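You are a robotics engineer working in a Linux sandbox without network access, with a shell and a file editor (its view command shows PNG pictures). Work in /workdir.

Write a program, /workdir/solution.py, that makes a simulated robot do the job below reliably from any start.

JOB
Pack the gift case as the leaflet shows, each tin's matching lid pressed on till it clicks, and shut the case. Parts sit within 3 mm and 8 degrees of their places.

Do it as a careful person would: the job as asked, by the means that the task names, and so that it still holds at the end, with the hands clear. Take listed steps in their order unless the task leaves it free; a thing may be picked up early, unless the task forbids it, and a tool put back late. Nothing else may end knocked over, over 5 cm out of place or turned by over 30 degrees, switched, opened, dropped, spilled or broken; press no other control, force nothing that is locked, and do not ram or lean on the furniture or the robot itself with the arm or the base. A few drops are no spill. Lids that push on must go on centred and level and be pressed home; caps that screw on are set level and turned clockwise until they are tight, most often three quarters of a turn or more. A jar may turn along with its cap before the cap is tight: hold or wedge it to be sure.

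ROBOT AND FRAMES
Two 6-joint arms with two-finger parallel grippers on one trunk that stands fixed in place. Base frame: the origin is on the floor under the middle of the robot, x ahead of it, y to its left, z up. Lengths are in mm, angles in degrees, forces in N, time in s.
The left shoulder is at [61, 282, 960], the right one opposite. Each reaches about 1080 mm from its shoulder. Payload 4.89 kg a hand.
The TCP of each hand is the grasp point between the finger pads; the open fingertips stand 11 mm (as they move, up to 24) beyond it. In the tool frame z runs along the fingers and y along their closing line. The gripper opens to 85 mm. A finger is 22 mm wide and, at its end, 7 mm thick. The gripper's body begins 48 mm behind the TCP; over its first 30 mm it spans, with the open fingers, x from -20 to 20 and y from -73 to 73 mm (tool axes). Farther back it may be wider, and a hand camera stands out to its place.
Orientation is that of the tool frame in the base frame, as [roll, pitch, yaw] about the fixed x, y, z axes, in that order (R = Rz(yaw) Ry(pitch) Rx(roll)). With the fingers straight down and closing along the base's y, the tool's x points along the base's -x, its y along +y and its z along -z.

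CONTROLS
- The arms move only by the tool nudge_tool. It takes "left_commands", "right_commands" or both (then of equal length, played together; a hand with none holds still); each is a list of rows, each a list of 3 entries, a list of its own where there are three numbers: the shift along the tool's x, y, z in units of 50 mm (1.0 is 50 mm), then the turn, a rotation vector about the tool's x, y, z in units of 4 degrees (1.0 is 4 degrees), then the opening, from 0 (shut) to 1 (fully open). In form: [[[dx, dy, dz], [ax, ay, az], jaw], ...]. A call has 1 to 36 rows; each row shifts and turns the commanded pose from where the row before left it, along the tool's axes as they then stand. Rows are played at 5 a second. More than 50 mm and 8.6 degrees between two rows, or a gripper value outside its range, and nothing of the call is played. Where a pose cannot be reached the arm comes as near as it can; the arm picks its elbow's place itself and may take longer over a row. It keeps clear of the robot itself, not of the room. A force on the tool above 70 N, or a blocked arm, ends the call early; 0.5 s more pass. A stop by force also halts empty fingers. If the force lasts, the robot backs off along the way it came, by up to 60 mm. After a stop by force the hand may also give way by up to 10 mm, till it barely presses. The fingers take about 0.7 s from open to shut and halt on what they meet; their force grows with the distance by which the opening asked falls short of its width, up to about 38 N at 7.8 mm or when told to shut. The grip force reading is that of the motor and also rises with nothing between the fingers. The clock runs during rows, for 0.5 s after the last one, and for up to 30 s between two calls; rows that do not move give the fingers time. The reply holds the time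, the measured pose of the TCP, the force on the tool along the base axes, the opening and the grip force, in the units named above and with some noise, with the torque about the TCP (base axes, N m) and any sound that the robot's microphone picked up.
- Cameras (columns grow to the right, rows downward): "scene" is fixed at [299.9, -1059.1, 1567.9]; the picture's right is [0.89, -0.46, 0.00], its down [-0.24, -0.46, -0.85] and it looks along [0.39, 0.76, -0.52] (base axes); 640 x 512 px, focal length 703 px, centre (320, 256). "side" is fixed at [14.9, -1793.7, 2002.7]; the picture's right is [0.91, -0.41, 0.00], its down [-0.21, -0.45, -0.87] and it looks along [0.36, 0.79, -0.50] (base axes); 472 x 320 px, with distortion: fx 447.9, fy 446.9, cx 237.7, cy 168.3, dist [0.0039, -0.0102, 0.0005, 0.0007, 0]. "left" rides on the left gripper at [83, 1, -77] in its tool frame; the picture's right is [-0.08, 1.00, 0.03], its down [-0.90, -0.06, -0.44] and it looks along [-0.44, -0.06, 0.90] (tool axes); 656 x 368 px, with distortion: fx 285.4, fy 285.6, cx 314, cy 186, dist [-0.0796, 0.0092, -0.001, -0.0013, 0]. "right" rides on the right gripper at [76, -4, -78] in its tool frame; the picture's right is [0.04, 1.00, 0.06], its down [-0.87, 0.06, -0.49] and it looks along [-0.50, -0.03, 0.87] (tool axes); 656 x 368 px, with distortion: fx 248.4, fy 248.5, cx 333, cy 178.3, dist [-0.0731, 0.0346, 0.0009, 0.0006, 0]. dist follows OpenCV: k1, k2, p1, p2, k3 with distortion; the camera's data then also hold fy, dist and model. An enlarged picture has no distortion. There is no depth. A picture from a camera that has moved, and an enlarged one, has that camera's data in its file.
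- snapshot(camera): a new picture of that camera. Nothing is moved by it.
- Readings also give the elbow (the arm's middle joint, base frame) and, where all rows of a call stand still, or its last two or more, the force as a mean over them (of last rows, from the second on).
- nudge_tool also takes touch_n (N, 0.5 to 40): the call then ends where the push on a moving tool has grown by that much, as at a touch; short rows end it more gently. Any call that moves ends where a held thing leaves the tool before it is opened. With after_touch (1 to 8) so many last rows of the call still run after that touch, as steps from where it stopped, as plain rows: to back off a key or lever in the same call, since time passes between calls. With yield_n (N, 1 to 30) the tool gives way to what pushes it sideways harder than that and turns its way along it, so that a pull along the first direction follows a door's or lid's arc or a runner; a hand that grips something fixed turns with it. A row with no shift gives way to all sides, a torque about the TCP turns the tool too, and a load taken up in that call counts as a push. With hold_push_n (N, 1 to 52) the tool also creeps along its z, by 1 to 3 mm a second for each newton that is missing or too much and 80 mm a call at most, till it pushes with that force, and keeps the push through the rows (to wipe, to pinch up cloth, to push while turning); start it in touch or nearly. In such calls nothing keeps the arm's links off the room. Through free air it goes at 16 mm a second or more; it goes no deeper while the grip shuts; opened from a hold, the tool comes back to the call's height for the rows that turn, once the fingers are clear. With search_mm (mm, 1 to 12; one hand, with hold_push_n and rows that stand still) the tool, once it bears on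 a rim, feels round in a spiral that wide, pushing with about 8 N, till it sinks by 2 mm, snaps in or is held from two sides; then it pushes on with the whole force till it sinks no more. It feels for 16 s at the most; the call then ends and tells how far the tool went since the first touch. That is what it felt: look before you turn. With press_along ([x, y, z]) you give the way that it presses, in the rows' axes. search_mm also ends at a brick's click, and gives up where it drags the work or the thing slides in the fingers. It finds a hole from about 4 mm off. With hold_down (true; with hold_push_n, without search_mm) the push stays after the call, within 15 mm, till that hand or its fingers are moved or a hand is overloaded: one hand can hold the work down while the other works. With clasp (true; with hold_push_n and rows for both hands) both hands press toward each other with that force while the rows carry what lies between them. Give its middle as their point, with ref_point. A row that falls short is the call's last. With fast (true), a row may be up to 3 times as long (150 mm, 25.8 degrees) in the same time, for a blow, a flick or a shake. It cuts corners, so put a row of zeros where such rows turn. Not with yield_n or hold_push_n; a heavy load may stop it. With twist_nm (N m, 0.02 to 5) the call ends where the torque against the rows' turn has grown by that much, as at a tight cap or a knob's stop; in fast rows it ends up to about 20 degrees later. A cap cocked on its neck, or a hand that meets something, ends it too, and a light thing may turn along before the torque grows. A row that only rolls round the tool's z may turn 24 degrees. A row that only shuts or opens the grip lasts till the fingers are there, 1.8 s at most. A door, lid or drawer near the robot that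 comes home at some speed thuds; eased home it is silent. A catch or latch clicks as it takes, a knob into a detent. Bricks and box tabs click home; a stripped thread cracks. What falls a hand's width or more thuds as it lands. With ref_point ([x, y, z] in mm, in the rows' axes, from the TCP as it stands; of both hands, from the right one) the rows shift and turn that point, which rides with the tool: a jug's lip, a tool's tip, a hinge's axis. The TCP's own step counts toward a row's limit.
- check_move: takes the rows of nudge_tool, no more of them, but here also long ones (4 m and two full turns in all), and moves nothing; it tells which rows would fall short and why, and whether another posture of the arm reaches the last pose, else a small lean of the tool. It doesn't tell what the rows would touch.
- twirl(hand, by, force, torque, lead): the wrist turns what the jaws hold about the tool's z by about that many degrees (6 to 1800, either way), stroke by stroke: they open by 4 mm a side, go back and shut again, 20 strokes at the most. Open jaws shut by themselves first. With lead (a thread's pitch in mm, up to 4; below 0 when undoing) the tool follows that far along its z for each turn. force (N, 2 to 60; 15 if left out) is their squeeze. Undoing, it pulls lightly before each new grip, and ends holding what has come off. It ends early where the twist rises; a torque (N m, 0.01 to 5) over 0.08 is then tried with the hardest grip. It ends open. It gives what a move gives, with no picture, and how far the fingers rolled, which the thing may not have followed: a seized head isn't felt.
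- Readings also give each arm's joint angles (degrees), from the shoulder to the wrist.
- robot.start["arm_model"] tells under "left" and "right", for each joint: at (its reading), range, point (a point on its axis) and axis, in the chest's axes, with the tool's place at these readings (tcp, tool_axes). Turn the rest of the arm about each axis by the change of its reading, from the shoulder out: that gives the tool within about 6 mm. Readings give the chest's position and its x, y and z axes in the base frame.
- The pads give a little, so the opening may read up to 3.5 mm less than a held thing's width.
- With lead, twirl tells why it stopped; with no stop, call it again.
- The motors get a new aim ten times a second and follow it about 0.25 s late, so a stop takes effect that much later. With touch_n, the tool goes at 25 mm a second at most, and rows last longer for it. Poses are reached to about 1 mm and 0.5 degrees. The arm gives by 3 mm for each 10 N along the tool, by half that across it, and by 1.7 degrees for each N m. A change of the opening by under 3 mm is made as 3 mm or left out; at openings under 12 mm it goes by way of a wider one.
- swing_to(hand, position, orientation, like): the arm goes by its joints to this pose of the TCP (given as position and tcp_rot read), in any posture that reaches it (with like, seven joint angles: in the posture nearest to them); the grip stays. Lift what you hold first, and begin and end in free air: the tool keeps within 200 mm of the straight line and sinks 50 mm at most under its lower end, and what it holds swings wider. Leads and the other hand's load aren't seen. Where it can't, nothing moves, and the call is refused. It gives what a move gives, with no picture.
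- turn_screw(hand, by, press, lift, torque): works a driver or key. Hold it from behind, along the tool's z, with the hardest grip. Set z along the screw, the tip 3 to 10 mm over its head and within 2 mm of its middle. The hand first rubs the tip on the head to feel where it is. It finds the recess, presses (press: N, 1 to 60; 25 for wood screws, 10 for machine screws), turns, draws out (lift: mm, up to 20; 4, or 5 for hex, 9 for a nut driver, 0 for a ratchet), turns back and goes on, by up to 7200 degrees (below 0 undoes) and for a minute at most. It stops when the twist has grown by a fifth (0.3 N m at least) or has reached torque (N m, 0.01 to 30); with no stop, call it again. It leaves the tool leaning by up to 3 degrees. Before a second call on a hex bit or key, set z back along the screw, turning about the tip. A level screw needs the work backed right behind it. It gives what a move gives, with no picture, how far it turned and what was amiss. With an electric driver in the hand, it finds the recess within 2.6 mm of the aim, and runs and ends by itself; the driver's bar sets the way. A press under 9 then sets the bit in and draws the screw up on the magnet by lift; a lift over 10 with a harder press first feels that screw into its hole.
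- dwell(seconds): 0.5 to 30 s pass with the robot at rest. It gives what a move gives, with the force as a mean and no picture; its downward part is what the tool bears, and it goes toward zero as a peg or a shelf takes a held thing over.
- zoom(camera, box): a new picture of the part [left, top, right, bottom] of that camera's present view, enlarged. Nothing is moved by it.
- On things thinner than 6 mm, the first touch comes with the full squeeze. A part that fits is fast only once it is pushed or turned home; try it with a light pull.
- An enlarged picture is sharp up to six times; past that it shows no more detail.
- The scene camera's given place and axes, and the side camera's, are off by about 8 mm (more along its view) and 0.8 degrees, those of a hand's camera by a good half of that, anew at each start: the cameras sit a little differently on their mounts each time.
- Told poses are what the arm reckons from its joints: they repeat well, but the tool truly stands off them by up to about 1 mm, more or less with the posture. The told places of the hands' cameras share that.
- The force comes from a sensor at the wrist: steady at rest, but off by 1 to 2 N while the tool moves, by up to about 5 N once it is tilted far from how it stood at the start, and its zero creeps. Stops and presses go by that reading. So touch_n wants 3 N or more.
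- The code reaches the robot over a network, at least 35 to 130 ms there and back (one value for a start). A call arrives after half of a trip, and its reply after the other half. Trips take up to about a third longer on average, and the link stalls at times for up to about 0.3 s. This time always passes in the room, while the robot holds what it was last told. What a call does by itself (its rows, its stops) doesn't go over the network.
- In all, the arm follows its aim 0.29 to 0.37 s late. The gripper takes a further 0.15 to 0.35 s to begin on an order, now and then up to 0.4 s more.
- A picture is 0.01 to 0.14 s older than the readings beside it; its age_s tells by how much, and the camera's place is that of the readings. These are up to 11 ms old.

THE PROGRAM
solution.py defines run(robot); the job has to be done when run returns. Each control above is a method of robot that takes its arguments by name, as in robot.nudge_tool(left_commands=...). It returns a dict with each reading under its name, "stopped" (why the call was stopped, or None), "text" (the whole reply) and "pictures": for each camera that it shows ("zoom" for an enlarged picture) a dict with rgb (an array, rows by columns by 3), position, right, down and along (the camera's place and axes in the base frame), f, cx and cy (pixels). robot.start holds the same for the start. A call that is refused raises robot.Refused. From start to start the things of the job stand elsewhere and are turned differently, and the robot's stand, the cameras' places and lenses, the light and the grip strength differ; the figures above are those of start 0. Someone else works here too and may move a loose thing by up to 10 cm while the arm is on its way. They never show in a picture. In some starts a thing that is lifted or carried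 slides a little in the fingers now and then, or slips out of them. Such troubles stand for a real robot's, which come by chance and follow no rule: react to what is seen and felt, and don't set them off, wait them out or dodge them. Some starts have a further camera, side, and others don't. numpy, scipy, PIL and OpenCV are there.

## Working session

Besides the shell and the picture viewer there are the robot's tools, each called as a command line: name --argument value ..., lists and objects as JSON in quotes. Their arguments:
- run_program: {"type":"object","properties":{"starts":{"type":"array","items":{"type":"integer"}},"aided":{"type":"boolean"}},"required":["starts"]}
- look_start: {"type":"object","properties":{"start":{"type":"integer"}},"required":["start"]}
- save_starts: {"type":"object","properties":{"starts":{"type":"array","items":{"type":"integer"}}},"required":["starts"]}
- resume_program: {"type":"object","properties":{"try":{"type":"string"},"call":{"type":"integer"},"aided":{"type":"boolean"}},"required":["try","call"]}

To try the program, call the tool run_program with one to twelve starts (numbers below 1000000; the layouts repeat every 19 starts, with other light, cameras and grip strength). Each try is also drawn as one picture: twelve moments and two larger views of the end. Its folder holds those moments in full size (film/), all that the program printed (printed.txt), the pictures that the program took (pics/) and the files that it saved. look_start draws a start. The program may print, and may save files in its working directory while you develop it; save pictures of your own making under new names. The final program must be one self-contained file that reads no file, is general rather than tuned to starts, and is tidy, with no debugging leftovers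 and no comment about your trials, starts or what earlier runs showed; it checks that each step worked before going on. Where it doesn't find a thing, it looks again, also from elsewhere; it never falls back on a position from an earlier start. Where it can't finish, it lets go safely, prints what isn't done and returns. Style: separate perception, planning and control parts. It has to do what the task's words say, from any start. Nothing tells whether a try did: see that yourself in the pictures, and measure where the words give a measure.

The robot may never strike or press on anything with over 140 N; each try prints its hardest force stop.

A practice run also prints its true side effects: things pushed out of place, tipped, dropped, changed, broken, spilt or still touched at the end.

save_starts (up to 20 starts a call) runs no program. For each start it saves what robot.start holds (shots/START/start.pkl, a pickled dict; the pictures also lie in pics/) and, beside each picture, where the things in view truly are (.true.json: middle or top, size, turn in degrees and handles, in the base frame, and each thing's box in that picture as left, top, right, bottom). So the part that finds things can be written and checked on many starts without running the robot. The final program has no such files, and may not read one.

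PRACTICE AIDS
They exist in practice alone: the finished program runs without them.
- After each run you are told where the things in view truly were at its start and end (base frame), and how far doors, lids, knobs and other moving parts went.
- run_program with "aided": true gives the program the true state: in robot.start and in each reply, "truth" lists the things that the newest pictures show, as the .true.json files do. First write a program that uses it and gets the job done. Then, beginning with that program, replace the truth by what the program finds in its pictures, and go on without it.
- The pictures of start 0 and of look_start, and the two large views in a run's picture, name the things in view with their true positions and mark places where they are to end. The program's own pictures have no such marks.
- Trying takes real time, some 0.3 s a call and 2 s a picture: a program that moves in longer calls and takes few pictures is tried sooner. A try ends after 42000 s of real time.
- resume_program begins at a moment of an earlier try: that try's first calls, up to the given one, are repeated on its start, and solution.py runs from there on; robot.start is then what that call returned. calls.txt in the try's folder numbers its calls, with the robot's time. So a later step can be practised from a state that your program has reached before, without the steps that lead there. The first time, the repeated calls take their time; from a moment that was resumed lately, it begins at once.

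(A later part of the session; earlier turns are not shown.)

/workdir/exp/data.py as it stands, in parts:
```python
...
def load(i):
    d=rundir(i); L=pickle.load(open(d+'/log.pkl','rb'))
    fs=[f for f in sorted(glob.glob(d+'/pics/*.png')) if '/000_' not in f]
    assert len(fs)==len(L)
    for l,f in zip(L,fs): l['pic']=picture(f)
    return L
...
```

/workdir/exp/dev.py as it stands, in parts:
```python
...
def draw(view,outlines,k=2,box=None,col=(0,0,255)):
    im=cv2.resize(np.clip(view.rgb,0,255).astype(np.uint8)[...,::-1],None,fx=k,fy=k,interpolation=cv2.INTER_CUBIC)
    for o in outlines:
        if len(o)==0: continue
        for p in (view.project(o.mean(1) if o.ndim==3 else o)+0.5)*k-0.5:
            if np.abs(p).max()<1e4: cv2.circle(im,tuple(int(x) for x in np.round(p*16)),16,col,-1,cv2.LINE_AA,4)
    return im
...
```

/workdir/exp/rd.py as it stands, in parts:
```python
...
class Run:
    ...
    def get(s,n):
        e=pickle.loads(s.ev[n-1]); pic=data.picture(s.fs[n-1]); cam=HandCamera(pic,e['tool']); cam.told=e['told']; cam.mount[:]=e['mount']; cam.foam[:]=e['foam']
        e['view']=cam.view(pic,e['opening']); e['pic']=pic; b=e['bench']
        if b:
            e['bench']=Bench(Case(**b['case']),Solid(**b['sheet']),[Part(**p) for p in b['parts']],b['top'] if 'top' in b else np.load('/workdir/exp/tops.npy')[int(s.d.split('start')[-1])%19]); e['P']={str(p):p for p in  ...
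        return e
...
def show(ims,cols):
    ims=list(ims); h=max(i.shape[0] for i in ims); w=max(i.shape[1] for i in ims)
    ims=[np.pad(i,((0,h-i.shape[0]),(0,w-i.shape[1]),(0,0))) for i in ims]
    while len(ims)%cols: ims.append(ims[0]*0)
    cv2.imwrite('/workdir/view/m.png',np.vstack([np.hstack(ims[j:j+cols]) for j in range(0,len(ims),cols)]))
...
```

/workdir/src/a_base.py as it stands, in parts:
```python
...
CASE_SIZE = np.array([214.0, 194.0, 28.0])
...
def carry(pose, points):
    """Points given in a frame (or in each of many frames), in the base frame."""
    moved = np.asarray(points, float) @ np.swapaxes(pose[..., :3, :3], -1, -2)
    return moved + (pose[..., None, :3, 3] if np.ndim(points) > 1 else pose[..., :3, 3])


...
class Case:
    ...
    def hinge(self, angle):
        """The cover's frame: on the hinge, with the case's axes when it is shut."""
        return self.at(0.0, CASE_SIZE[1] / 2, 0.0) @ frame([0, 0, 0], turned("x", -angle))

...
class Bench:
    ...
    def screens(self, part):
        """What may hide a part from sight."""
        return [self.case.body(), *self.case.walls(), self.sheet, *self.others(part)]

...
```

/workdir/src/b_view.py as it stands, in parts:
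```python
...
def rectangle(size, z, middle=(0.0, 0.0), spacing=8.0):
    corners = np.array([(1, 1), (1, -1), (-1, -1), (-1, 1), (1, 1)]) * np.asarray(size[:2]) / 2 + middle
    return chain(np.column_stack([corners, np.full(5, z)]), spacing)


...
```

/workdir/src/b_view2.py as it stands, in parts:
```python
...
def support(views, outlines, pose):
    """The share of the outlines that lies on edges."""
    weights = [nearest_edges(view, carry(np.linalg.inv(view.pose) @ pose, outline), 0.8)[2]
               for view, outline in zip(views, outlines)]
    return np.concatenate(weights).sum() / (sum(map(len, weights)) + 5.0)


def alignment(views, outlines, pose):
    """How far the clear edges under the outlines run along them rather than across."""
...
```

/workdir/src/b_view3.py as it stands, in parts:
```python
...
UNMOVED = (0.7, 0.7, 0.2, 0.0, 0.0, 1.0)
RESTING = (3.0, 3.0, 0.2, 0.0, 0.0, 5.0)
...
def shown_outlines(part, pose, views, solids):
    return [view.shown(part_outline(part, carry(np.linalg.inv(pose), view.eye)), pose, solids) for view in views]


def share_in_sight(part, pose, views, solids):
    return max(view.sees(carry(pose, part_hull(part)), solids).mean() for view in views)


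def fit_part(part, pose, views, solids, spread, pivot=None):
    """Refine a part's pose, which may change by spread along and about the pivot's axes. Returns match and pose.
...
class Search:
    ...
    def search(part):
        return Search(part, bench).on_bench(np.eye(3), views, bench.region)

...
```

run_program --starts '[45,46,47,48,49,50,51,54]'

```text
start 45: the program ran to its end; ended at 721 s after 316 calls; force stops 0; side effects: none; picture: runs/024_start45/film.png
truly, at the start (base frame, mm): gift case middle [852.0, -84.0, 742.0], turned -112.0 degrees; gift tin middle [910.0, 105.0, 751.0], turned -104.0 degrees; gift tin middle [826.0, 99.0, 751.0], turned 32.0 degrees; gift tin middle [723.0, 219.0, 751.0], turned 17.0 degrees; gift tin middle [686.0, 55.0, 751.0], turned -47.0 degrees; gift tin middle [691.0, 127.0, 751.0], turned 23.0 degrees; tea infuser middle [816.0, 236.0, 750.0], turned 13.0 degrees; sand timer middle [669.0, -105.0, 753.0], turned -142.0 degrees; bamboo scoop middle [760.0, -281.0, 737.0], turned -114.0 degrees; gift tin lid middle [754.0, -416.0, 734.0], turned -73.0 degrees; gift tin lid middle [582.0, -531.0, 734.0], turned 29.0 degrees; gift tin lid middle [674.0, -376.0, 734.0], turned 166.0 degrees; gift tin lid middle [715.0, -491.0, 734.0], turned -176.0 degrees; gift tin lid middle [867.0, -256.0, 734.0], turned -67.0 degrees; gift case lid middle [998.0, -143.0, 841.0], turned to 110.0 degrees (shut 0.0, open 110.0)
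truly, at the end (base frame, mm): gift case middle [852.0, -84.0, 742.0], turned -112.0 degrees; gift tin middle [933.0, -44.0, 758.0], turned -106.0 degrees; gift tin middle [907.0, -106.0, 758.0], turned 48.0 degrees; gift tin middle [882.0, -168.0, 758.0], turned -25.0 degrees; gift tin middle [870.0, -19.0, 758.0], turned -59.0 degrees; gift tin middle [846.0, -80.0, 758.0], turned 1.0 degrees; tea infuser middle [820.0, -143.0, 756.0], turned -49.0 degrees; sand timer middle [763.0, -127.0, 760.0], turned -145.0 degrees; bamboo scoop middle [803.0, -30.0, 756.0], turned -113.0 degrees; gift tin lid middle [933.0, -44.0, 778.0], turned -45.0 degrees; gift tin lid middle [907.0, -106.0, 778.0], turned -3.0 degrees; gift tin lid middle [882.0, -168.0, 778.0], turned -166.0 degrees; gift tin lid middle [870.0, -19.0, 778.0], turned -128.0 degrees; gift tin lid middle [846.0, -80.0, 778.0], turned -120.0 degrees
truly, parts that move: gift case lid turns from 0 (shut) to 110 (open) degrees: 110 at the start, -0 to 110 on the way, -0 at the end
The red tin: it is not where it should be.
The case is packed and shut.
calls 316 pics 79 real 888 cpu 131 mem 462

start 46: the program ran to its end; ended at 703 s after 318 calls; force stops 0; side effects: none; picture: runs/024_start46/film.png
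truly, at the start (base frame, mm): gift case middle [855.0, 169.0, 754.0], turned -158.0 degrees; gift tin middle [730.0, 315.0, 762.0], turned 55.0 degrees; gift tin middle [738.0, 402.0, 762.0], turned 93.0 degrees; gift tin middle [674.0, 545.0, 762.0], turned -74.0 degrees; gift tin middle [643.0, 348.0, 762.0], turned 136.0 degrees; gift tin middle [887.0, 390.0, 762.0], turned 96.0 degrees; tea infuser middle [717.0, 506.0, 761.0], turned -165.0 degrees; sand timer middle [610.0, 386.0, 764.0], turned 0.0 degrees; bamboo scoop middle [922.0, -103.0, 749.0], turned -121.0 degrees; gift tin lid middle [688.0, -134.0, 746.0], turned 106.0 degrees; gift tin lid middle [688.0, 167.0, 746.0], turned 179.0 degrees; gift tin lid middle [612.0, 229.0, 746.0], turned 120.0 degrees; gift tin lid middle [850.0, -257.0, 746.0], turned -40.0 degrees; gift tin lid middle [710.0, -216.0, 746.0], turned 16.0 degrees; gift case lid middle [909.0, 36.0, 843.0], turned to 110.0 degrees (shut 0.0, open 110.0)
truly, at the end (base frame, mm): gift case middle [855.0, 169.0, 754.0], turned -158.0 degrees; gift tin middle [932.0, 143.0, 768.0], turned 26.0 degrees; gift tin middle [876.0, 119.0, 768.0], turned 54.0 degrees; gift tin middle [819.0, 96.0, 768.0], turned -112.0 degrees; gift tin middle [909.0, 199.0, 768.0], turned 128.0 degrees; gift tin middle [852.0, 176.0, 768.0], turned 77.0 degrees; tea infuser middle [796.0, 153.0, 767.0], turned -123.0 degrees; sand timer middle [771.0, 201.0, 770.0], turned -29.0 degrees; bamboo scoop middle [857.0, 235.0, 771.0], turned -157.0 degrees; gift tin lid middle [932.0, 143.0, 786.0], turned 108.0 degrees; gift tin lid middle [876.0, 119.0, 786.0], turned 161.0 degrees; gift tin lid middle [819.0, 96.0, 786.0], turned 102.0 degrees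; gift tin lid middle [909.0, 199.0, 786.0], turned -29.0 degrees; gift tin lid middle [852.0, 176.0, 786.0], turned 38.0 degrees
truly, parts that move: gift case lid turns from 0 (shut) to 110 (open) degrees: 110 at the start, -0 to 110 on the way, -0 at the end
The wooden timer: it hangs askew in the fingers.
The case is packed and shut.
calls 318 pics 75 real 898 cpu 125 mem 350

start 47: the program ran to its end; ended at 605 s after 278 calls; force stops 0; side effects: none; picture: runs/024_start47/film.png
truly, at the start (base frame, mm): gift case middle [833.0, 53.0, 744.0], turned 86.0 degrees; gift tin middle [791.0, 319.0, 752.0], turned 179.0 degrees; gift tin middle [720.0, 351.0, 752.0], turned -125.0 degrees; gift tin middle [726.0, 256.0, 752.0], turned 178.0 degrees; gift tin middle [974.0, 222.0, 752.0], turned 67.0 degrees; gift tin middle [872.0, 254.0, 752.0], turned 42.0 degrees; tea infuser middle [949.0, 421.0, 751.0], turned -179.0 degrees; sand timer middle [914.0, 314.0, 754.0], turned 151.0 degrees; bamboo scoop middle [914.0, -264.0, 739.0], turned -105.0 degrees; gift tin lid middle [651.0, -133.0, 736.0], turned 156.0 degrees; gift tin lid middle [914.0, -161.0, 736.0], turned -38.0 degrees; gift tin lid middle [736.0, -261.0, 736.0], turned 130.0 degrees; gift tin lid middle [619.0, -398.0, 736.0], turned 124.0 degrees; gift tin lid middle [754.0, -361.0, 736.0], turned 118.0 degrees; gift case lid middle [686.0, 64.0, 835.0], turned to 110.0 degrees (shut 0.0, open 110.0)
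truly, at the end (base frame, mm): gift case middle [833.0, 53.0, 744.0], turned 86.0 degrees; gift tin middle [774.0, -4.0, 758.0], turned 34.0 degrees; gift tin middle [779.0, 58.0, 758.0], turned 1.0 degrees; gift tin middle [783.0, 120.0, 758.0], turned 14.0 degrees; gift tin middle [836.0, -10.0, 758.0], turned -17.0 degrees; gift tin middle [841.0, 53.0, 758.0], turned 28.0 degrees; tea infuser middle [846.0, 114.0, 757.0], turned 126.0 degrees; sand timer middle [901.0, 116.0, 760.0], turned 136.0 degrees; bamboo scoop middle [894.0, 20.0, 757.0], turned -94.0 degrees; gift tin lid middle [774.0, -4.0, 777.0], turned -77.0 degrees; gift tin lid middle [779.0, 58.0, 777.0], turned 49.0 degrees; gift tin lid middle [783.0, 120.0, 777.0], turned -94.0 degrees; gift tin lid middle [836.0, -10.0, 777.0], turned -101.0 degrees; gift tin lid middle [841.0, 53.0, 777.0], turned -97.0 degrees
truly, parts that move: gift case lid turns from 0 (shut) to 110 (open) degrees: 110 at the start, -0 to 110 on the way, -0 at the end
The case is packed and shut.
calls 278 pics 64 real 783 cpu 99 mem 347

start 48: the program ran to its end; ended at 669 s after 293 calls; force stops 0; side effects: none; picture: runs/024_start48/film.png
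truly, at the start (base frame, mm): gift case middle [838.0, -64.0, 748.0], turned -4.0 degrees; gift tin middle [768.0, 383.0, 757.0], turned 74.0 degrees; gift tin middle [696.0, 106.0, 757.0], turned 107.0 degrees; gift tin middle [690.0, 283.0, 757.0], turned -126.0 degrees; gift tin middle [822.0, 280.0, 757.0], turned -67.0 degrees; gift tin middle [1023.0, 183.0, 757.0], turned -111.0 degrees; tea infuser middle [911.0, 330.0, 756.0], turned -1.0 degrees; sand timer middle [768.0, 144.0, 759.0], turned 21.0 degrees; bamboo scoop middle [628.0, -366.0, 743.0], turned -89.0 degrees; gift tin lid middle [756.0, -221.0, 741.0], turned -104.0 degrees; gift tin lid middle [650.0, -85.0, 741.0], turned -6.0 degrees; gift tin lid middle [645.0, 61.0, 741.0], turned -115.0 degrees; gift tin lid middle [596.0, -155.0, 741.0], turned -122.0 degrees; gift tin lid middle [832.0, -250.0, 741.0], turned -49.0 degrees; gift case lid middle [849.0, 82.0, 839.0], turned to 110.0 degrees (shut 0.0, open 110.0)
truly, at the end (base frame, mm): gift case middle [840.0, -66.0, 748.0], turned -5.0 degrees; gift tin middle [783.0, -6.0, 762.0], turned 110.0 degrees; gift tin middle [845.0, -11.0, 762.0], turned -78.0 degrees; gift tin middle [907.0, -15.0, 762.0], turned -92.0 degrees; gift tin middle [777.0, -68.0, 762.0], turned -92.0 degrees; gift tin middle [840.0, -73.0, 762.0], turned 164.0 degrees; tea infuser middle [901.0, -79.0, 761.0], turned -55.0 degrees; sand timer middle [903.0, -133.0, 764.0], turned 116.0 degrees; bamboo scoop middle [808.0, -125.0, 761.0], turned -5.0 degrees; gift tin lid middle [783.0, -6.0, 781.0], turned -69.0 degrees; gift tin lid middle [845.0, -11.0, 781.0], turned 20.0 degrees; gift tin lid middle [907.0, -15.0, 781.0], turned -100.0 degrees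; gift tin lid middle [777.0, -68.0, 781.0], turned -46.0 degrees; gift tin lid middle [840.0, -73.0, 781.0], turned -4.0 degrees
truly, parts that move: gift case lid turns from 0 (shut) to 110 (open) degrees: 110 at the start, -0 to 110 on the way, -0 at the end
The case is packed and shut.
calls 293 pics 64 real 826 cpu 100 mem 351

start 49: the program ran to its end; ended at 666 s after 319 calls; force stops 0; side effects: none; picture: runs/024_start49/film.png
truly, at the start (base frame, mm): gift case middle [786.0, 6.0, 759.0], turned -98.0 degrees; gift tin middle [679.0, 395.0, 768.0], turned 44.0 degrees; gift tin middle [853.0, 287.0, 768.0], turned -27.0 degrees; gift tin middle [872.0, 150.0, 768.0], turned 174.0 degrees; gift tin middle [775.0, 228.0, 768.0], turned 63.0 degrees; gift tin middle [905.0, 253.0, 768.0], turned -78.0 degrees; tea infuser middle [669.0, 183.0, 767.0], turned 137.0 degrees; sand timer middle [627.0, 62.0, 770.0], turned 61.0 degrees; bamboo scoop middle [878.0, -265.0, 754.0], turned 80.0 degrees; gift tin lid middle [615.0, -317.0, 751.0], turned 91.0 degrees; gift tin lid middle [700.0, -281.0, 751.0], turned 141.0 degrees; gift tin lid middle [612.0, -115.0, 751.0], turned -58.0 degrees; gift tin lid middle [634.0, -235.0, 751.0], turned 11.0 degrees; gift tin lid middle [747.0, -146.0, 751.0], turned 2.0 degrees; gift case lid middle [942.0, -16.0, 857.0], turned to 110.0 degrees (shut 0.0, open 110.0)
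truly, at the end (base frame, mm): gift case middle [807.0, -7.0, 759.0], turned -86.0 degrees; gift tin middle [862.0, 62.0, 774.0], turned -2.0 degrees; gift tin middle [865.0, -4.0, 774.0], turned -63.0 degrees; gift tin middle [870.0, -70.0, 774.0], turned 167.0 degrees; gift tin middle [795.0, 58.0, 774.0], turned 27.0 degrees; gift tin middle [799.0, -8.0, 774.0], turned -86.0 degrees; tea infuser middle [804.0, -74.0, 773.0], turned 100.0 degrees; sand timer middle [744.0, -84.0, 776.0], turned 65.0 degrees; bamboo scoop middle [740.0, 18.0, 773.0], turned 94.0 degrees; gift tin lid middle [862.0, 62.0, 794.0], turned 136.0 degrees; gift tin lid middle [865.0, -4.0, 794.0], turned 105.0 degrees; gift tin lid middle [870.0, -70.0, 794.0], turned -34.0 degrees; gift tin lid middle [795.0, 58.0, 794.0], turned 5.0 degrees; gift tin lid middle [799.0, -8.0, 794.0], turned 0.0 degrees
truly, parts that move: gift case lid turns from 0 (shut) to 110 (open) degrees: 110 at the start, 110 to 110 on the way, 110 at the end
The cover: the fingers met something on their way.
The cover: the fingers did not meet it.
The cover: the fingers did not meet it.
Not done: the case is not shut.
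calls 319 pics 74 real 857 cpu 111 mem 450

start 50: the program ran to its end; ended at 722 s after 301 calls; force stops 0; side effects: none; picture: runs/024_start50/film.png
truly, at the start (base frame, mm): gift case middle [761.0, -220.0, 755.0], turned 155.0 degrees; gift tin middle [1006.0, -255.0, 763.0], turned 83.0 degrees; gift tin middle [873.0, 62.0, 763.0], turned 56.0 degrees; gift tin middle [759.0, 161.0, 763.0], turned 90.0 degrees; gift tin middle [818.0, -63.0, 763.0], turned 149.0 degrees; gift tin middle [1012.0, 6.0, 763.0], turned 7.0 degrees; tea infuser middle [649.0, -109.0, 763.0], turned 51.0 degrees; sand timer middle [713.0, -31.0, 765.0], turned -174.0 degrees; bamboo scoop middle [690.0, -457.0, 751.0], turned -140.0 degrees; gift tin lid middle [630.0, -303.0, 748.0], turned 87.0 degrees; gift tin lid middle [876.0, -490.0, 748.0], turned 68.0 degrees; gift tin lid middle [541.0, -600.0, 748.0], turned -6.0 degrees; gift tin lid middle [697.0, -553.0, 748.0], turned 10.0 degrees; gift tin lid middle [899.0, -361.0, 748.0], turned 82.0 degrees; gift case lid middle [701.0, -350.0, 844.0], turned to 110.0 degrees (shut 0.0, open 110.0)
truly, at the end (base frame, mm): gift case middle [762.0, -219.0, 755.0], turned 155.0 degrees; gift tin middle [795.0, -294.0, 769.0], turned 27.0 degrees; gift tin middle [740.0, -267.0, 769.0], turned -39.0 degrees; gift tin middle [685.0, -241.0, 769.0], turned -6.0 degrees; gift tin middle [821.0, -237.0, 769.0], turned 134.0 degrees; gift tin middle [766.0, -212.0, 769.0], turned -59.0 degrees; tea infuser middle [710.0, -186.0, 768.0], turned 46.0 degrees; sand timer middle [728.0, -136.0, 771.0], turned 171.0 degrees; bamboo scoop middle [814.0, -175.0, 768.0], turned 155.0 degrees; gift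 tin lid middle [795.0, -294.0, 787.0], turned -48.0 degrees; gift tin lid middle [740.0, -267.0, 787.0], turned 93.0 degrees; gift tin lid middle [685.0, -241.0, 787.0], turned -41.0 degrees; gift tin lid middle [821.0, -237.0, 787.0], turned 46.0 degrees; gift tin lid middle [766.0, -212.0, 787.0], turned 117.0 degrees
truly, parts that move: gift case lid turns from 0 (shut) to 110 (open) degrees: 110 at the start, -0 to 110 on the way, -0 at the end
The case is packed and shut.
calls 301 pics 70 real 928 cpu 121 mem 372

start 51: the program ran to its end; ended at 739 s after 309 calls; force stops 0; side effects: none; picture: runs/024_start51/film.png
truly, at the start (base frame, mm): gift case middle [891.0, 98.0, 753.0], turned 164.0 degrees; gift tin middle [730.0, 488.0, 762.0], turned -122.0 degrees; gift tin middle [684.0, 42.0, 762.0], turned 167.0 degrees; gift tin middle [906.0, 450.0, 762.0], turned -119.0 degrees; gift tin middle [676.0, 256.0, 762.0], turned -124.0 degrees; gift tin middle [980.0, 264.0, 762.0], turned 43.0 degrees; tea infuser middle [663.0, 501.0, 761.0], turned 119.0 degrees; sand timer middle [750.0, 421.0, 765.0], turned -164.0 degrees; bamboo scoop middle [941.0, -220.0, 748.0], turned -51.0 degrees; gift tin lid middle [793.0, -246.0, 745.0], turned 105.0 degrees; gift tin lid middle [687.0, -154.0, 745.0], turned 96.0 degrees; gift tin lid middle [684.0, -40.0, 745.0], turned -32.0 degrees; gift tin lid middle [718.0, -241.0, 745.0], turned -82.0 degrees; gift tin lid middle [717.0, 139.0, 745.0], turned -132.0 degrees; gift case lid middle [848.0, -58.0, 854.0], turned to 110.0 degrees (shut 0.0, open 110.0)
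truly, at the end (base frame, mm): gift case middle [894.0, 97.0, 753.0], turned 163.0 degrees; gift tin middle [943.0, 18.0, 769.0], turned 151.0 degrees; gift tin middle [877.0, 39.0, 769.0], turned 111.0 degrees; gift tin middle [811.0, 59.0, 769.0], turned 153.0 degrees; gift tin middle [963.0, 85.0, 769.0], turned -1.0 degrees; gift tin middle [898.0, 104.0, 769.0], turned 26.0 degrees; tea infuser middle [831.0, 124.0, 768.0], turned 129.0 degrees; sand timer middle [842.0, 185.0, 771.0], turned 179.0 degrees; bamboo scoop middle [945.0, 153.0, 768.0], turned -17.0 degrees; gift tin lid middle [943.0, 18.0, 789.0], turned 37.0 degrees; gift tin lid middle [877.0, 39.0, 789.0], turned -21.0 degrees; gift tin lid middle [811.0, 59.0, 789.0], turned -149.0 degrees; gift tin lid middle [963.0, 85.0, 789.0], turned -159.0 degrees; gift tin lid middle [898.0, 104.0, 789.0], turned -99.0 degrees
truly, parts that move: gift case lid turns from 0 (shut) to 110 (open) degrees: 110 at the start, -0 to 110 on the way, -0 at the end
The case is packed and shut.
calls 309 pics 67 real 958 cpu 109 mem 332

start 54: the program ran to its end; ended at 543 s after 164 calls; force stops 0; side effects: none; picture: runs/024_start54/film.png
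truly, at the start (base frame, mm): gift case middle [880.0, 117.0, 751.0], turned 91.0 degrees; gift tin middle [887.0, 447.0, 760.0], turned 78.0 degrees; gift tin middle [675.0, 443.0, 760.0], turned 95.0 degrees; gift tin middle [672.0, 233.0, 760.0], turned -142.0 degrees; gift tin middle [681.0, 125.0, 760.0], turned 11.0 degrees; gift tin middle [828.0, 321.0, 760.0], turned 100.0 degrees; tea infuser middle [714.0, 352.0, 759.0], turned 121.0 degrees; sand timer middle [926.0, 368.0, 762.0], turned 141.0 degrees; bamboo scoop middle [980.0, -224.0, 746.0], turned -139.0 degrees; gift tin lid middle [1003.0, -69.0, 743.0], turned 163.0 degrees; gift tin lid middle [726.0, -109.0, 743.0], turned 90.0 degrees; gift tin lid middle [888.0, -311.0, 743.0], turned 103.0 degrees; gift tin lid middle [804.0, -223.0, 743.0], turned 16.0 degrees; gift tin lid middle [690.0, -14.0, 743.0], turned -66.0 degrees; gift case lid middle [725.0, 115.0, 847.0], turned to 110.0 degrees (shut 0.0, open 110.0)
truly, at the end (base frame, mm): gift case middle [880.0, 117.0, 751.0], turned 91.0 degrees; gift tin middle [887.0, 447.0, 760.0], turned 78.0 degrees; gift tin middle [675.0, 443.0, 760.0], turned 95.0 degrees; gift tin middle [672.0, 233.0, 760.0], turned -142.0 degrees; gift tin middle [681.0, 125.0, 760.0], turned 11.0 degrees; gift tin middle [887.0, 117.0, 766.0], turned 81.0 degrees; tea infuser middle [714.0, 352.0, 759.0], turned 121.0 degrees; sand timer middle [926.0, 368.0, 762.0], turned 141.0 degrees; bamboo scoop middle [980.0, -224.0, 746.0], turned -139.0 degrees; gift tin lid middle [1003.0, -69.0, 743.0], turned 163.0 degrees; gift tin lid middle [726.0, -109.0, 743.0], turned 90.0 degrees; gift tin lid middle [888.0, -311.0, 743.0], turned 103.0 degrees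; gift tin lid middle [804.0, -223.0, 743.0], turned 16.0 degrees; gift tin lid middle [690.0, -14.0, 743.0], turned -66.0 degrees; gift case lid middle [725.0, 115.0, 847.0], turned to 110.0 degrees (shut 0.0, open 110.0)
truly, parts that move: gift case lid turns from 0 (shut) to 110 (open) degrees: 110 at the start, 110 to 110 on the way, 110 at the end
The white tin: it is not where it should be.
The blue tin: it is not where it should be.
The blue tin: it is not where it should be.
The blue tin: it is not where it should be.
The blue tin: it is not where it should be.
dev abort
calls 164 pics 70 real 857 cpu 346 mem 454
```

```bash
cd /workdir/exp; cp ../solution.py good_024.py; ./lg 024_start54 'leaflet' 60
```

```text
20/8 leaflet 0.00
34/14 leaflet 0.90
34/14 on_bench blue tin 0.58 [681.3 125.1 759.4] [0. 0. 1.]
34/14 on_bench yellow tin 0.57 [672.5 232.8 759.4] [0. 0. 1.]
34/14 on_bench red tin 0.60 [675.6 443.3 759.5] [0. 0. 1.]
34/14 on_bench green tin 0.57 [886.9 446.5 759.4] [0. 0. 1.]
34/14 on_bench blue lid 0.72 [ 804.5 -224. 742.4] [ 0. 0. -1.]
34/14 on_bench yellow lid 0.58 [ 888.8 -311.4 742.5] [0. 0. 1.]
34/14 on_bench red lid 0.69 [ 726.2 -109.9 742.4] [ 0. 0. -1.]
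34/14 on_bench green lid 0.78 [1002.9 -69.2 742.4] [ 0. 0. -1.]
34/14 on_bench wooden scoop 0.47 [ 980.5 -224.4 745.4] [0. 0. 1.]
34/14 on_bench wooden timer 0.52 [926.1 367.7 761.3] [0. 0. 1.]
34/14 on_bench white tin 0.59 [829. 320.6 759.5] [ 0. 0. -1.]
34/14 on_bench white lid 0.66 [690.4 -14.9 742.3] [ 0. 0. -1.]
34/14 on_bench steel infuser 0.57 [714.5 352.1 758.5] [0. 0. 1.]
34/14 TAKE white tin left [829. 320.6 759.5] [-0.1 -0. 0. ] way [ 0. 0. 62.8] to [888.1 116.6 791. ] cost 20
38/15 seen is_there white tin 0.40 [ 0.4 -0.1 0. ] [ 0. 0. -0.]
41/16 seen is_there white tin 0.00 [ 1.2 -1.1 -0. ] [ 0. 0. -0.]
41/16 TROUBLE it is not where it should be
41/16 WITHDRAW
42/16 FIND white tin
48/18 on_bench white tin 0.65 [898.1 329.7 759.4] [ 0. 0. -1.]
48/18 on_bench white tin 0.30 [906.7 331.5 759.4] [-0.3 1. 0. ]
48/18 on_things white tin 0.24 [691.5 415.3 799.5] [0. 0. 1.]
48/18 on_things white tin 0.41 [901. 334.2 761. ] [ 0.2 0.3 -0.9]
54/22 on_bench white tin 0.54 [897.6 329.2 759.2] [ 0. 0. -1.]
54/22 on_bench white tin 0.33 [898.1 329. 759.3] [-0.7 -0.7 -0. ]
54/22 on_things white tin 0.35 [901.7 333.1 754.9] [0. 0. 1.]
54/22 on_things white tin 0.32 [899.2 332.7 758.4] [-0.1 -0.2 1. ]
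54/22 REVIEW
58/24 case 0.82 [-0.1 0.1 0. ] 0.01
58/24 case 0.82 [-0.1 0.1 0. ] 0.01
58/24 TAKE white tin left [897.6 329.2 759.2] [10.1 -0. 0. ] way [ 0. 0. 63.1] to [887.9 116.7 791. ] cost 20
61/25 seen is_there white tin 0.54 [0.5 0.4 0. ] [0. 0. 0.1]
63/26 seen is_there white tin 0.52 [0.3 0.2 0. ] [0. 0. 0.]
66/27 hold white tin 0.57 [ 0.2 0. -0.5] [ 0. 0.9 -0. ]
66/27 case 0.84 [ 0.1 -0.1 0.2] -0.02
71/28 seen is_there white tin 0.42 [ 1.2 -0.7 -0. ] [0. 0. 0.1]
71/28 TAKE blue tin left [681.3 125.1 759.4] [-0. 45. 0.] way [ 0. 0. 63.1] to [890.2 58.2 792.6] cost 71
74/29 seen is_there blue tin 0.66 [ 1.6 -0.3 0. ] [0. 0. 0.]
76/30 seen is_there blue tin 0.27 [-1.6 0.4 -0.1] [ 0. 0. -0.]
76/30 TROUBLE it is not where it should be
76/30 WITHDRAW
77/30 FIND blue tin
83/32 on_bench blue tin 0.52 [681.5 125. 759.6] [0. 0. 1.]
83/32 on_bench blue tin 0.15 [646.7 130.6 759.6] [1. 0.1 0. ]
83/32 on_things blue tin 0.06 [632.8 243.7 762.6] [0. 0. 1.]
83/32 on_things blue tin 0.21 [826.9 -3.9 798.3] [-0.7 -0. -0.7]
89/36 on_bench blue tin 0.69 [681.7 124.8 759.9] [0. 0. 1.]
89/36 on_bench blue tin 0.23 [681.9 124.7 759.6] [-1. -0.1 -0. ]
89/36 on_things blue tin 0.00 False False
89/36 on_things blue tin 0.00 False False
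89/36 REVIEW
93/38 case 0.77 [-0.3 0.1 0. ] -0.02
93/38 case 0.77 [-0.3 0.1 0. ] -0.02
93/38 seen is_there white tin 0.47 [ 0. -0.5 0.1] [0. 0. 0.]
93/38 TAKE blue tin left [681.7 124.8 759.9] [-0.1 45. 0. ] way [ 0. 0. 62.6] to [889.9 58.3 792.6] cost 73
96/39 seen is_there blue tin 0.66 [0.9 0. 0. ] [ 0. 0. -0.2]
98/40 seen is_there blue tin 0.25 [-1.6 0.3 -0.1] [ 0. 0. -0.]
98/40 TROUBLE it is not where it should be
```

```bash
cd /workdir/exp; ./lg 024_start49 'REVIEW' 40 all; echo; ./lg 024_start46 'TAKE wooden scoop' 45 all
```

```text
282/66 REVIEW
283/66 l 9 [798.8 32.1 997.5] F [ 0.5 -0.3 -1.1] w 52.50 
284/66 l 2 [798.8 32.1 997.4] F [ 0.6 -0.2 -1.4] w 85.10 
286/67 l 18 [759.6 17. 997.6] F [ 0.8 -0.3 -0.9] w 85.10 
287/68 case 0.59 [0.3 0.1 0.1] 0.05
287/68 case 0.59 [0.3 0.1 0.1] 0.05
287/68 seen is_there white lid 0.65 [-0.8 -0. 0.1] [ 0. 0. -0.]
287/68 seen is_there blue lid 0.67 [-0.8 -0.5 0.1] [0. 0. 0.2]
287/68 seen is_there yellow lid 0.57 [1.1 0.1 0.1] [ 0. 0. -0.]
287/68 seen is_there red lid 0.60 [-0.5 -0.5 0.1] [ 0. 0. -0.]
287/68 seen is_there green lid 0.64 [-0.3 -0.9 0.1] [ 0. 0. -0.]
287/68 seen is_there wooden scoop 0.69 [ 0.2 -0.5 0. ] [0. 0. 0.]
287/68 seen is_there wooden timer 0.75 [-0.1 0.2 0.1] [ 0. 0. -0.]
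287/68 seen is_there steel infuser 0.52 [0.2 0.4 0.1] [ 0. 0. -0.]
287/68 SHUT
288/68 l 23 [ 430.3 571.5 1077.6] F [ 0.3 -0.6 -1.1] w 85.10 
289/68 l 2 [ 430.5 570.4 1079.8] F [ 0.2 -0.5 -0.9] w 85.10 
290/68 r 25 [938. -76.9 971.5] F [-0.3 0.2 0. ] w 38.40 
291/68 r 2 [938.1 -77.1 971.6] F [-0.2 0.6 -0.9] w 85.10 
292/68 r 11 touch=6.0 [941.2 -72.3 962.6] F [1.3 1. 0.5] w 85.10 stop 5 (right hand): the force on t 
293/68 r 2 [937.7 -78.1 971.6] F [ 0. 0.6 -1.6] w 85.10 
293/68 TROUBLE the fingers met something on their way
294/68 r 25 [ 429.1 -570.1 1081.4] F [0.5 0.5 0.2] w 85.10 
295/68 l 23 [798.3 33. 997.3] F [ 0.1 0. -0.6] w 85.10 
297/69 l 19 [760.1 16.8 998.2] F [ 0.3 0.1 -1.2] w 85.10 
298/70 cover 13.50
298/70 SHUT
299/70 l 2 [760.1 16.9 998.1] F [ 0.2 0.2 -1.2] w 0.00 
300/70 l 7 [714.2 15.6 899.3] F [ 0.5 -0.2 -0.9] w 0.00 
301/70 l 15 touch=6.0 [713.9 15.5 833.2] F [ 0.5 -0.3 -1. ] w 0.00 
302/70 l 6 touch=6.0 [714.1 16.4 824.5] F [-0.2 -0.3 -0.7] w 0.00 
302/70 TROUBLE the fingers did not meet it
303/70 l 2 [713.9 16.5 834.6] F [ 0.2 0.1 -1.3] w 0.00 
304/70 l 19 [799.3 32.6 997.5] F [ 0.1 0.2 -1.2] w 0.00 
305/70 l 2 [799.2 32.6 997.5] F [ 0. 0. -1.3] w 85.10 
307/71 l 18 [759.3 17. 997.3] F [ 0.1 -0.1 -0.9] w 85.10 
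308/72 cover 5.50
308/72 SHUT
309/72 l 2 [759.3 17.2 997.3] F [ 0.2 -0.2 -0.9] w 0.00 
310/72 l 7 [713.6 16.3 900.4] F [ 0.5 -0.2 -1.1] w 0.00 

220/48 TAKE wooden scoop right [ 920.7 -103.9 748.4] [59.7 35. 0. ] way [ 0. 0. 61.2] to [851.9 233.7 793.5] cost 84
221/48 l 24 [ 432.6 570.4 1082.6] F [-0.4 -0.9 0.6] w 0.00 
222/48 l 2 [ 430.8 569.6 1081. ] F [ 0.3 -0.5 0.5] w 0.00 
223/48 r 2 [ 429.8 -569.5 1080.5] F [0.1 0. 0.2] w 46.50 
224/48 r 25 [ 918. -108.9 837.3] F [ 0.4 -1.3 -0.4] w 46.50 
225/49 seen is_there wooden scoop 0.51 [1. 0.8 0.1] [ 0. 0. -0.5]
226/49 r 14 touch=6.0 [ 918.7 -108.3 775.8] F [ 0.2 -0.9 0.4] w 46.50 
227/50 seen is_there wooden scoop 0.53 [0.9 1. 0.2] [0. 0. 0.]
228/50 r 2 [ 918.7 -108.3 775.8] F [ 0.1 -1. 0.5] w 29.40 
229/50 r 36 [662. 24. 788.1] F [-0.8 -1.2 -0.4] w 29.40 
230/50 r 25 [849.6 232.4 828.6] F [-0.5 -1.6 -0.9] w 29.40 
231/51 hold wooden scoop 0.44 [-0.2 -0.3 -0.1] [ 0. -0.5 -0.1]
231/51 case 0.54 [ 1. -0.4 0.2] 0.05
232/51 r 6 touch=6.0 [851.2 233.1 805.1] F [-0.4 -1.3 0.1] w 29.40 
233/51 r 9 touch=6.0 [851.2 233.3 797.6] F [-1.7 -1.9 2.7] w 29.40 stop 6 (right hand): the force on t 
234/51 r 2 [851.2 233.2 797.5] F [-0.5 -1.7 0.1] w 35.60 
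235/51 r 5 [851.2 233.2 837.3] F [ 0. -1.6 -0.5] w 35.60 
236/52 seen is_there wooden scoop 0.50 [-1.1 0.3 -0. ] [ 0. 0. -0.4]
236/52 TAKE wooden timer left [609.5 386.3 763.3] [10. -0. 0.] way [ 0. 0. 59.8] to [770.6 199.3 797.3] cost 20
237/52 r 31 [ 428. -568.1 1083.2] F [0.2 0. 0.3] w 35.60 
238/52 r 2 [ 429.4 -569.7 1080.9] F [-0.1 -0.1 0.7] w 35.60 
239/52 l 14 [609.2 386.1 850.7] F [-0.2 -0.6 0.6] w 0.00 
240/52 l 2 [609.1 386.2 850.6] F [ 0. -0.6 0.6] w 38.10 
241/53 seen is_there wooden timer 0.55 [-0.1 0.1 -0. ] [ 0. 0. -0.]
242/53 l 13 touch=6.0 [609.5 386.4 791.1] F [-0.6 -0.2 0.6] w 38.10 
243/54 seen is_there wooden timer 0.60 [ 0.1 -0.1 -0. ] [0. 0. 0.]
244/54 l 2 [609.5 386.3 791.2] F [-0.7 -0.3 0.3] w 22.00 
245/54 l 27 [769.3 199.1 830.9] F [-0.2 -0.8 0.1] w 22.00 
246/55 hold wooden timer 0.25 [ -2.1 0.1 -10.8] [ -0. -11.1 -0. ]
246/55 TROUBLE it hangs askew in the fingers
246/55 WITHDRAW
247/55 l 21 [694.6 -4.2 803.4] F [0. 0.4 0.8] w 22.00 
248/55 l 7 touch=6.0 [694.8 -3.9 802.2] F [-0.1 -0.1 0.2] w 22.00 stop 4 (left hand): the force on th 
249/55 l 2 [694.8 -3.9 802.2] F [-0.3 0. 0.3] w 28.80 
250/55 l 3 [694.7 -4.1 830.1] F [ 0. -0.7 0.1] w 28.80 
250/55 FIND wooden timer
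251/55 l 5 [694.4 -4.1 869.9] F [-0.4 -0.1 0. ] w 28.80 
252/55 l 23 [ 428.9 570.4 1080. ] F [ 0.5 -1.4 -0.1] w 28.80 
253/55 r 22 [687.1 -4.7 998. ] F [ 0.3 -0.2 0.4] w 35.60 
254/55 r 2 [687.1 -4.8 998. ] F [ 0.4 -0.2 0.3] w 85.20 
256/56 r 18 [695.3 -12.1 998.6] F [-0.6 -0.3 0.4] w 85.20 
257/57 on_bench wooden timer 0.44 [686.8 0.6 764. ] [0. 0. 1.]
257/57 on_bench wooden timer 0.02 [687.6 -6.3 752. ] [0. 1. 0.]
257/57 on_things wooden timer 0.04 [798.7 80.5 809.6] [0. 0. 1.]
257/57 on_things wooden timer 0.39 [780.1 84.3 786.1] [0.8 0.3 0.5]
```

```bash
cd /workdir/exp; export OMP_NUM_THREADS=1 OPENBLAS_NUM_THREADS=1; cat > t37.py <<'E'
from rd import *
r=Run('024_start54'); ims=[]
for n in (29,30):
    e=r.get(n); b=e['bench']; p=e['P']['blue tin']; v=e['view']; S=b.screens(p)
    for sp in (UNMOVED,RESTING):
        m,q=fit_part(p,p.pose,[v],S,sp); o=shown_outlines(p,q,[v],S); print(m,q[:3,3],support([v],o,q),alignment([v],o,q),share_in_sight(p,q,[v],S),len(o[0]))
    ims.append(draw(v,[carry(q,o[0])],1))
r=Run('024_start49')
for n in (68,69):
    e=r.get(n); c=e['bench'].case; v=e['view']; ims.append(draw(v,[carry(c.hinge(110),rectangle(CASE_SIZE,z,(0,-97))*c.scale) for z in (0,32)],1))
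print(c.cover_angle,c.scale)
show(ims,2)
E
python t37.py; grep -n 'cover' ../runs/024_start*/log.txt | cut -c9-; ls ../runs/024_start49/film
```

```text
0.6556717346056263 [682.82 124.83 759.45] 0.5940260601336169 0.655466121916133 1.0 96
0.6568405736792747 [682.92 124.79 759.42] 0.5833115126598876 0.6533432615863917 1.0 96
0.2687224266385063 [681.33 125.24 759.31] 0.3110754602205259 0.19157436350633122 1.0 68
0.2800333665648929 [680.64 125.36 759.39] 0.2988240793434923 0.17617449605106417 1.0 68
110.0 1.0128748332091209
024_start45/log.txt:17:20/8 cover 110.00
024_start45/log.txt:367:315/79 cover 0.00
024_start46/log.txt:17:20/8 cover 110.50
024_start46/log.txt:376:317/75 cover 0.50
024_start47/log.txt:17:20/8 cover 110.50
024_start47/log.txt:323:277/64 cover 0.50
024_start48/log.txt:17:20/8 cover 110.00
024_start48/log.txt:337:291/64 cover 0.00
024_start49/log.txt:17:20/8 cover 110.00
024_start49/log.txt:340:298/70 cover 13.50
024_start49/log.txt:351:308/72 cover 5.50
024_start49/log.txt:362:318/74 cover 13.50
024_start50/log.txt:17:20/8 cover 110.50
024_start50/log.txt:351:300/70 cover 0.50
024_start51/log.txt:17:20/8 cover 110.00
024_start51/log.txt:355:308/67 cover 0.50
024_start54/log.txt:17:20/8 cover 110.50
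00_0s.png
01_25s.png
02_61s.png
03_120s.png
04_150s.png
05_191s.png
06_235s.png
07_295s.png
08_368s.png
09_458s.png
10_541s.png
11_666s.png
```

View /workdir/view/m.png

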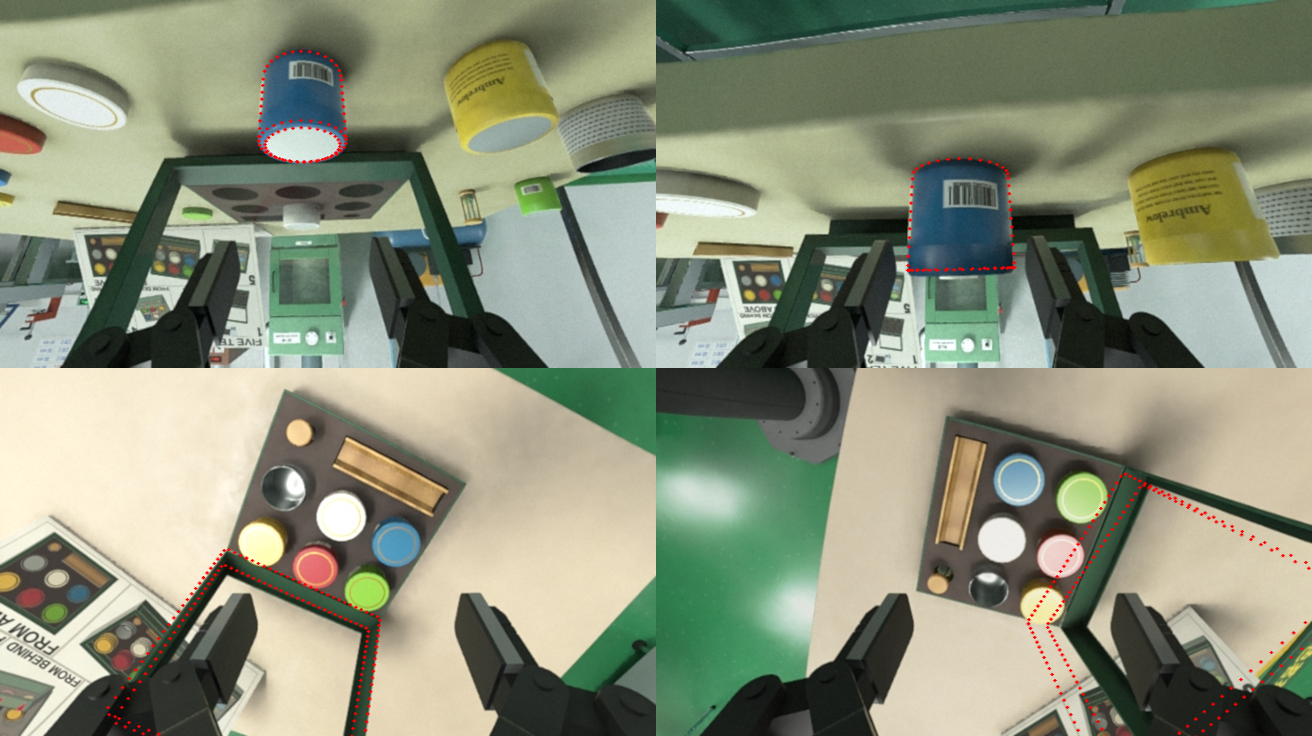

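```bash
cd /workdir/exp; export OMP_NUM_THREADS=1 OPENBLAS_NUM_THREADS=1; cat > ins2.py <<'E'
"""height over the expected seat at the end of insertions"""
import re,glob,sys,pickle,numpy as np
from collections import defaultdict
np.set_printoptions(precision=1,suppress=True,linewidth=200)
D=defaultdict(list); v=lambda s:np.array(s.split(),float)
for f in sorted(sum((glob.glob('/workdir/runs/%s*/log.txt'%p) for p in sys.argv[1:]),[])):
    L=open(f).read().split('\n'); b=pickle.loads(pickle.load(open(f[:-7]+'ev.pkl','rb'))[-1])['bench']
    for i,l in enumerate(L):
        m=re.match(r'\S+ hold \w+ (\w+) ',l)
        if not m: continue
        t=[]; depth={'lid':10,'scoop':9}.get(m[1],22)*b['case']['scale']
        for j,k in enumerate(L[i+1:i+12]):
            if ' hold ' in k or 'TROUBLE' in k: break
            q=re.match(r'\S+\s+[lr] \d+ (touch=\S+ )?\[(.*?)\] F \[(.*?)\]',k)
            if q: t.append((bool(q[1]),v(q[2])))
            if sum(a for a,*_ in t)==2:
                z0=np.mean([x[1][2] for x in t[:-1]])-3-depth; nx=L[i+j+2]; s=''
                if 'searc' in nx: p=v(re.search(r'\[(.*?)\]',nx)[1]); s='>%.1f%s%s'%(p[2]-z0,(p-t[-1][1])[:2],'' if 'stopped' in nx else '!')
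                D[m[1]].append((t[-1][1][2]-z0,f.split('/')[-2][9:]+':'+l.split()[0]+s)); break
for k in D:
    d=np.array([x[0] for x in D[k]]); ok=d[d<3.5]; print(k,len(d),np.percentile(ok,[0,10,50,90,100]),*['%.1f@%s'%x for x in D[k] if x[0]>np.median(ok)+1.2 or '>' in x[1]])
E
python ins2.py 019 020 024
```

```text
tin 107 [-1.2 -0.7  0.   1.4  2.6] 2.1@26:116/35 2.0@28:30/11 2.6@30:29/11 2.1@30:60/19 2.0@32:46/18 1.5@32:114/34 1.4@34:96/27 1.5@41:78/23 1.6@44:43/15 1.8@48:30/11 1.9@49:45/17 1.5@51:30/11
lid 107 [0.3 1.1 2.  2.6 3.3] 7.9@27:106/31 8.5@30:154/39 8.5@50:216/53>0.8[-0.8 -3. ]! 3.3@51:107/31
scoop 22 [-1.4 -1.3 -0.3  0.2  2.9] 8.1@34:232/51 9.5@34:240/52 2.9@39:238/58 3.9@46:231/51
timer 21 [-2.3 -1.6 -0.7  0.1  0.7] 0.7@29:256/55 0.5@48:247/55
infuser 33 [-2.2 -1.4 -0.7  0.4  0.5] 13.9@31:301/71 12.6@31:309/72 17.7@34:306/69 18.3@34:349/79 16.5@39:271/66 16.5@39:279/67 14.9@39:314/76 16.6@40:281/67 16.5@42:256/59 15.9@42:264/60 17.1@42:297/69 17.1@48:263/59>0.2[-0.8 -2.2] 17.4@51:280/62>-1.0[ 2.9 -0.1]!
```

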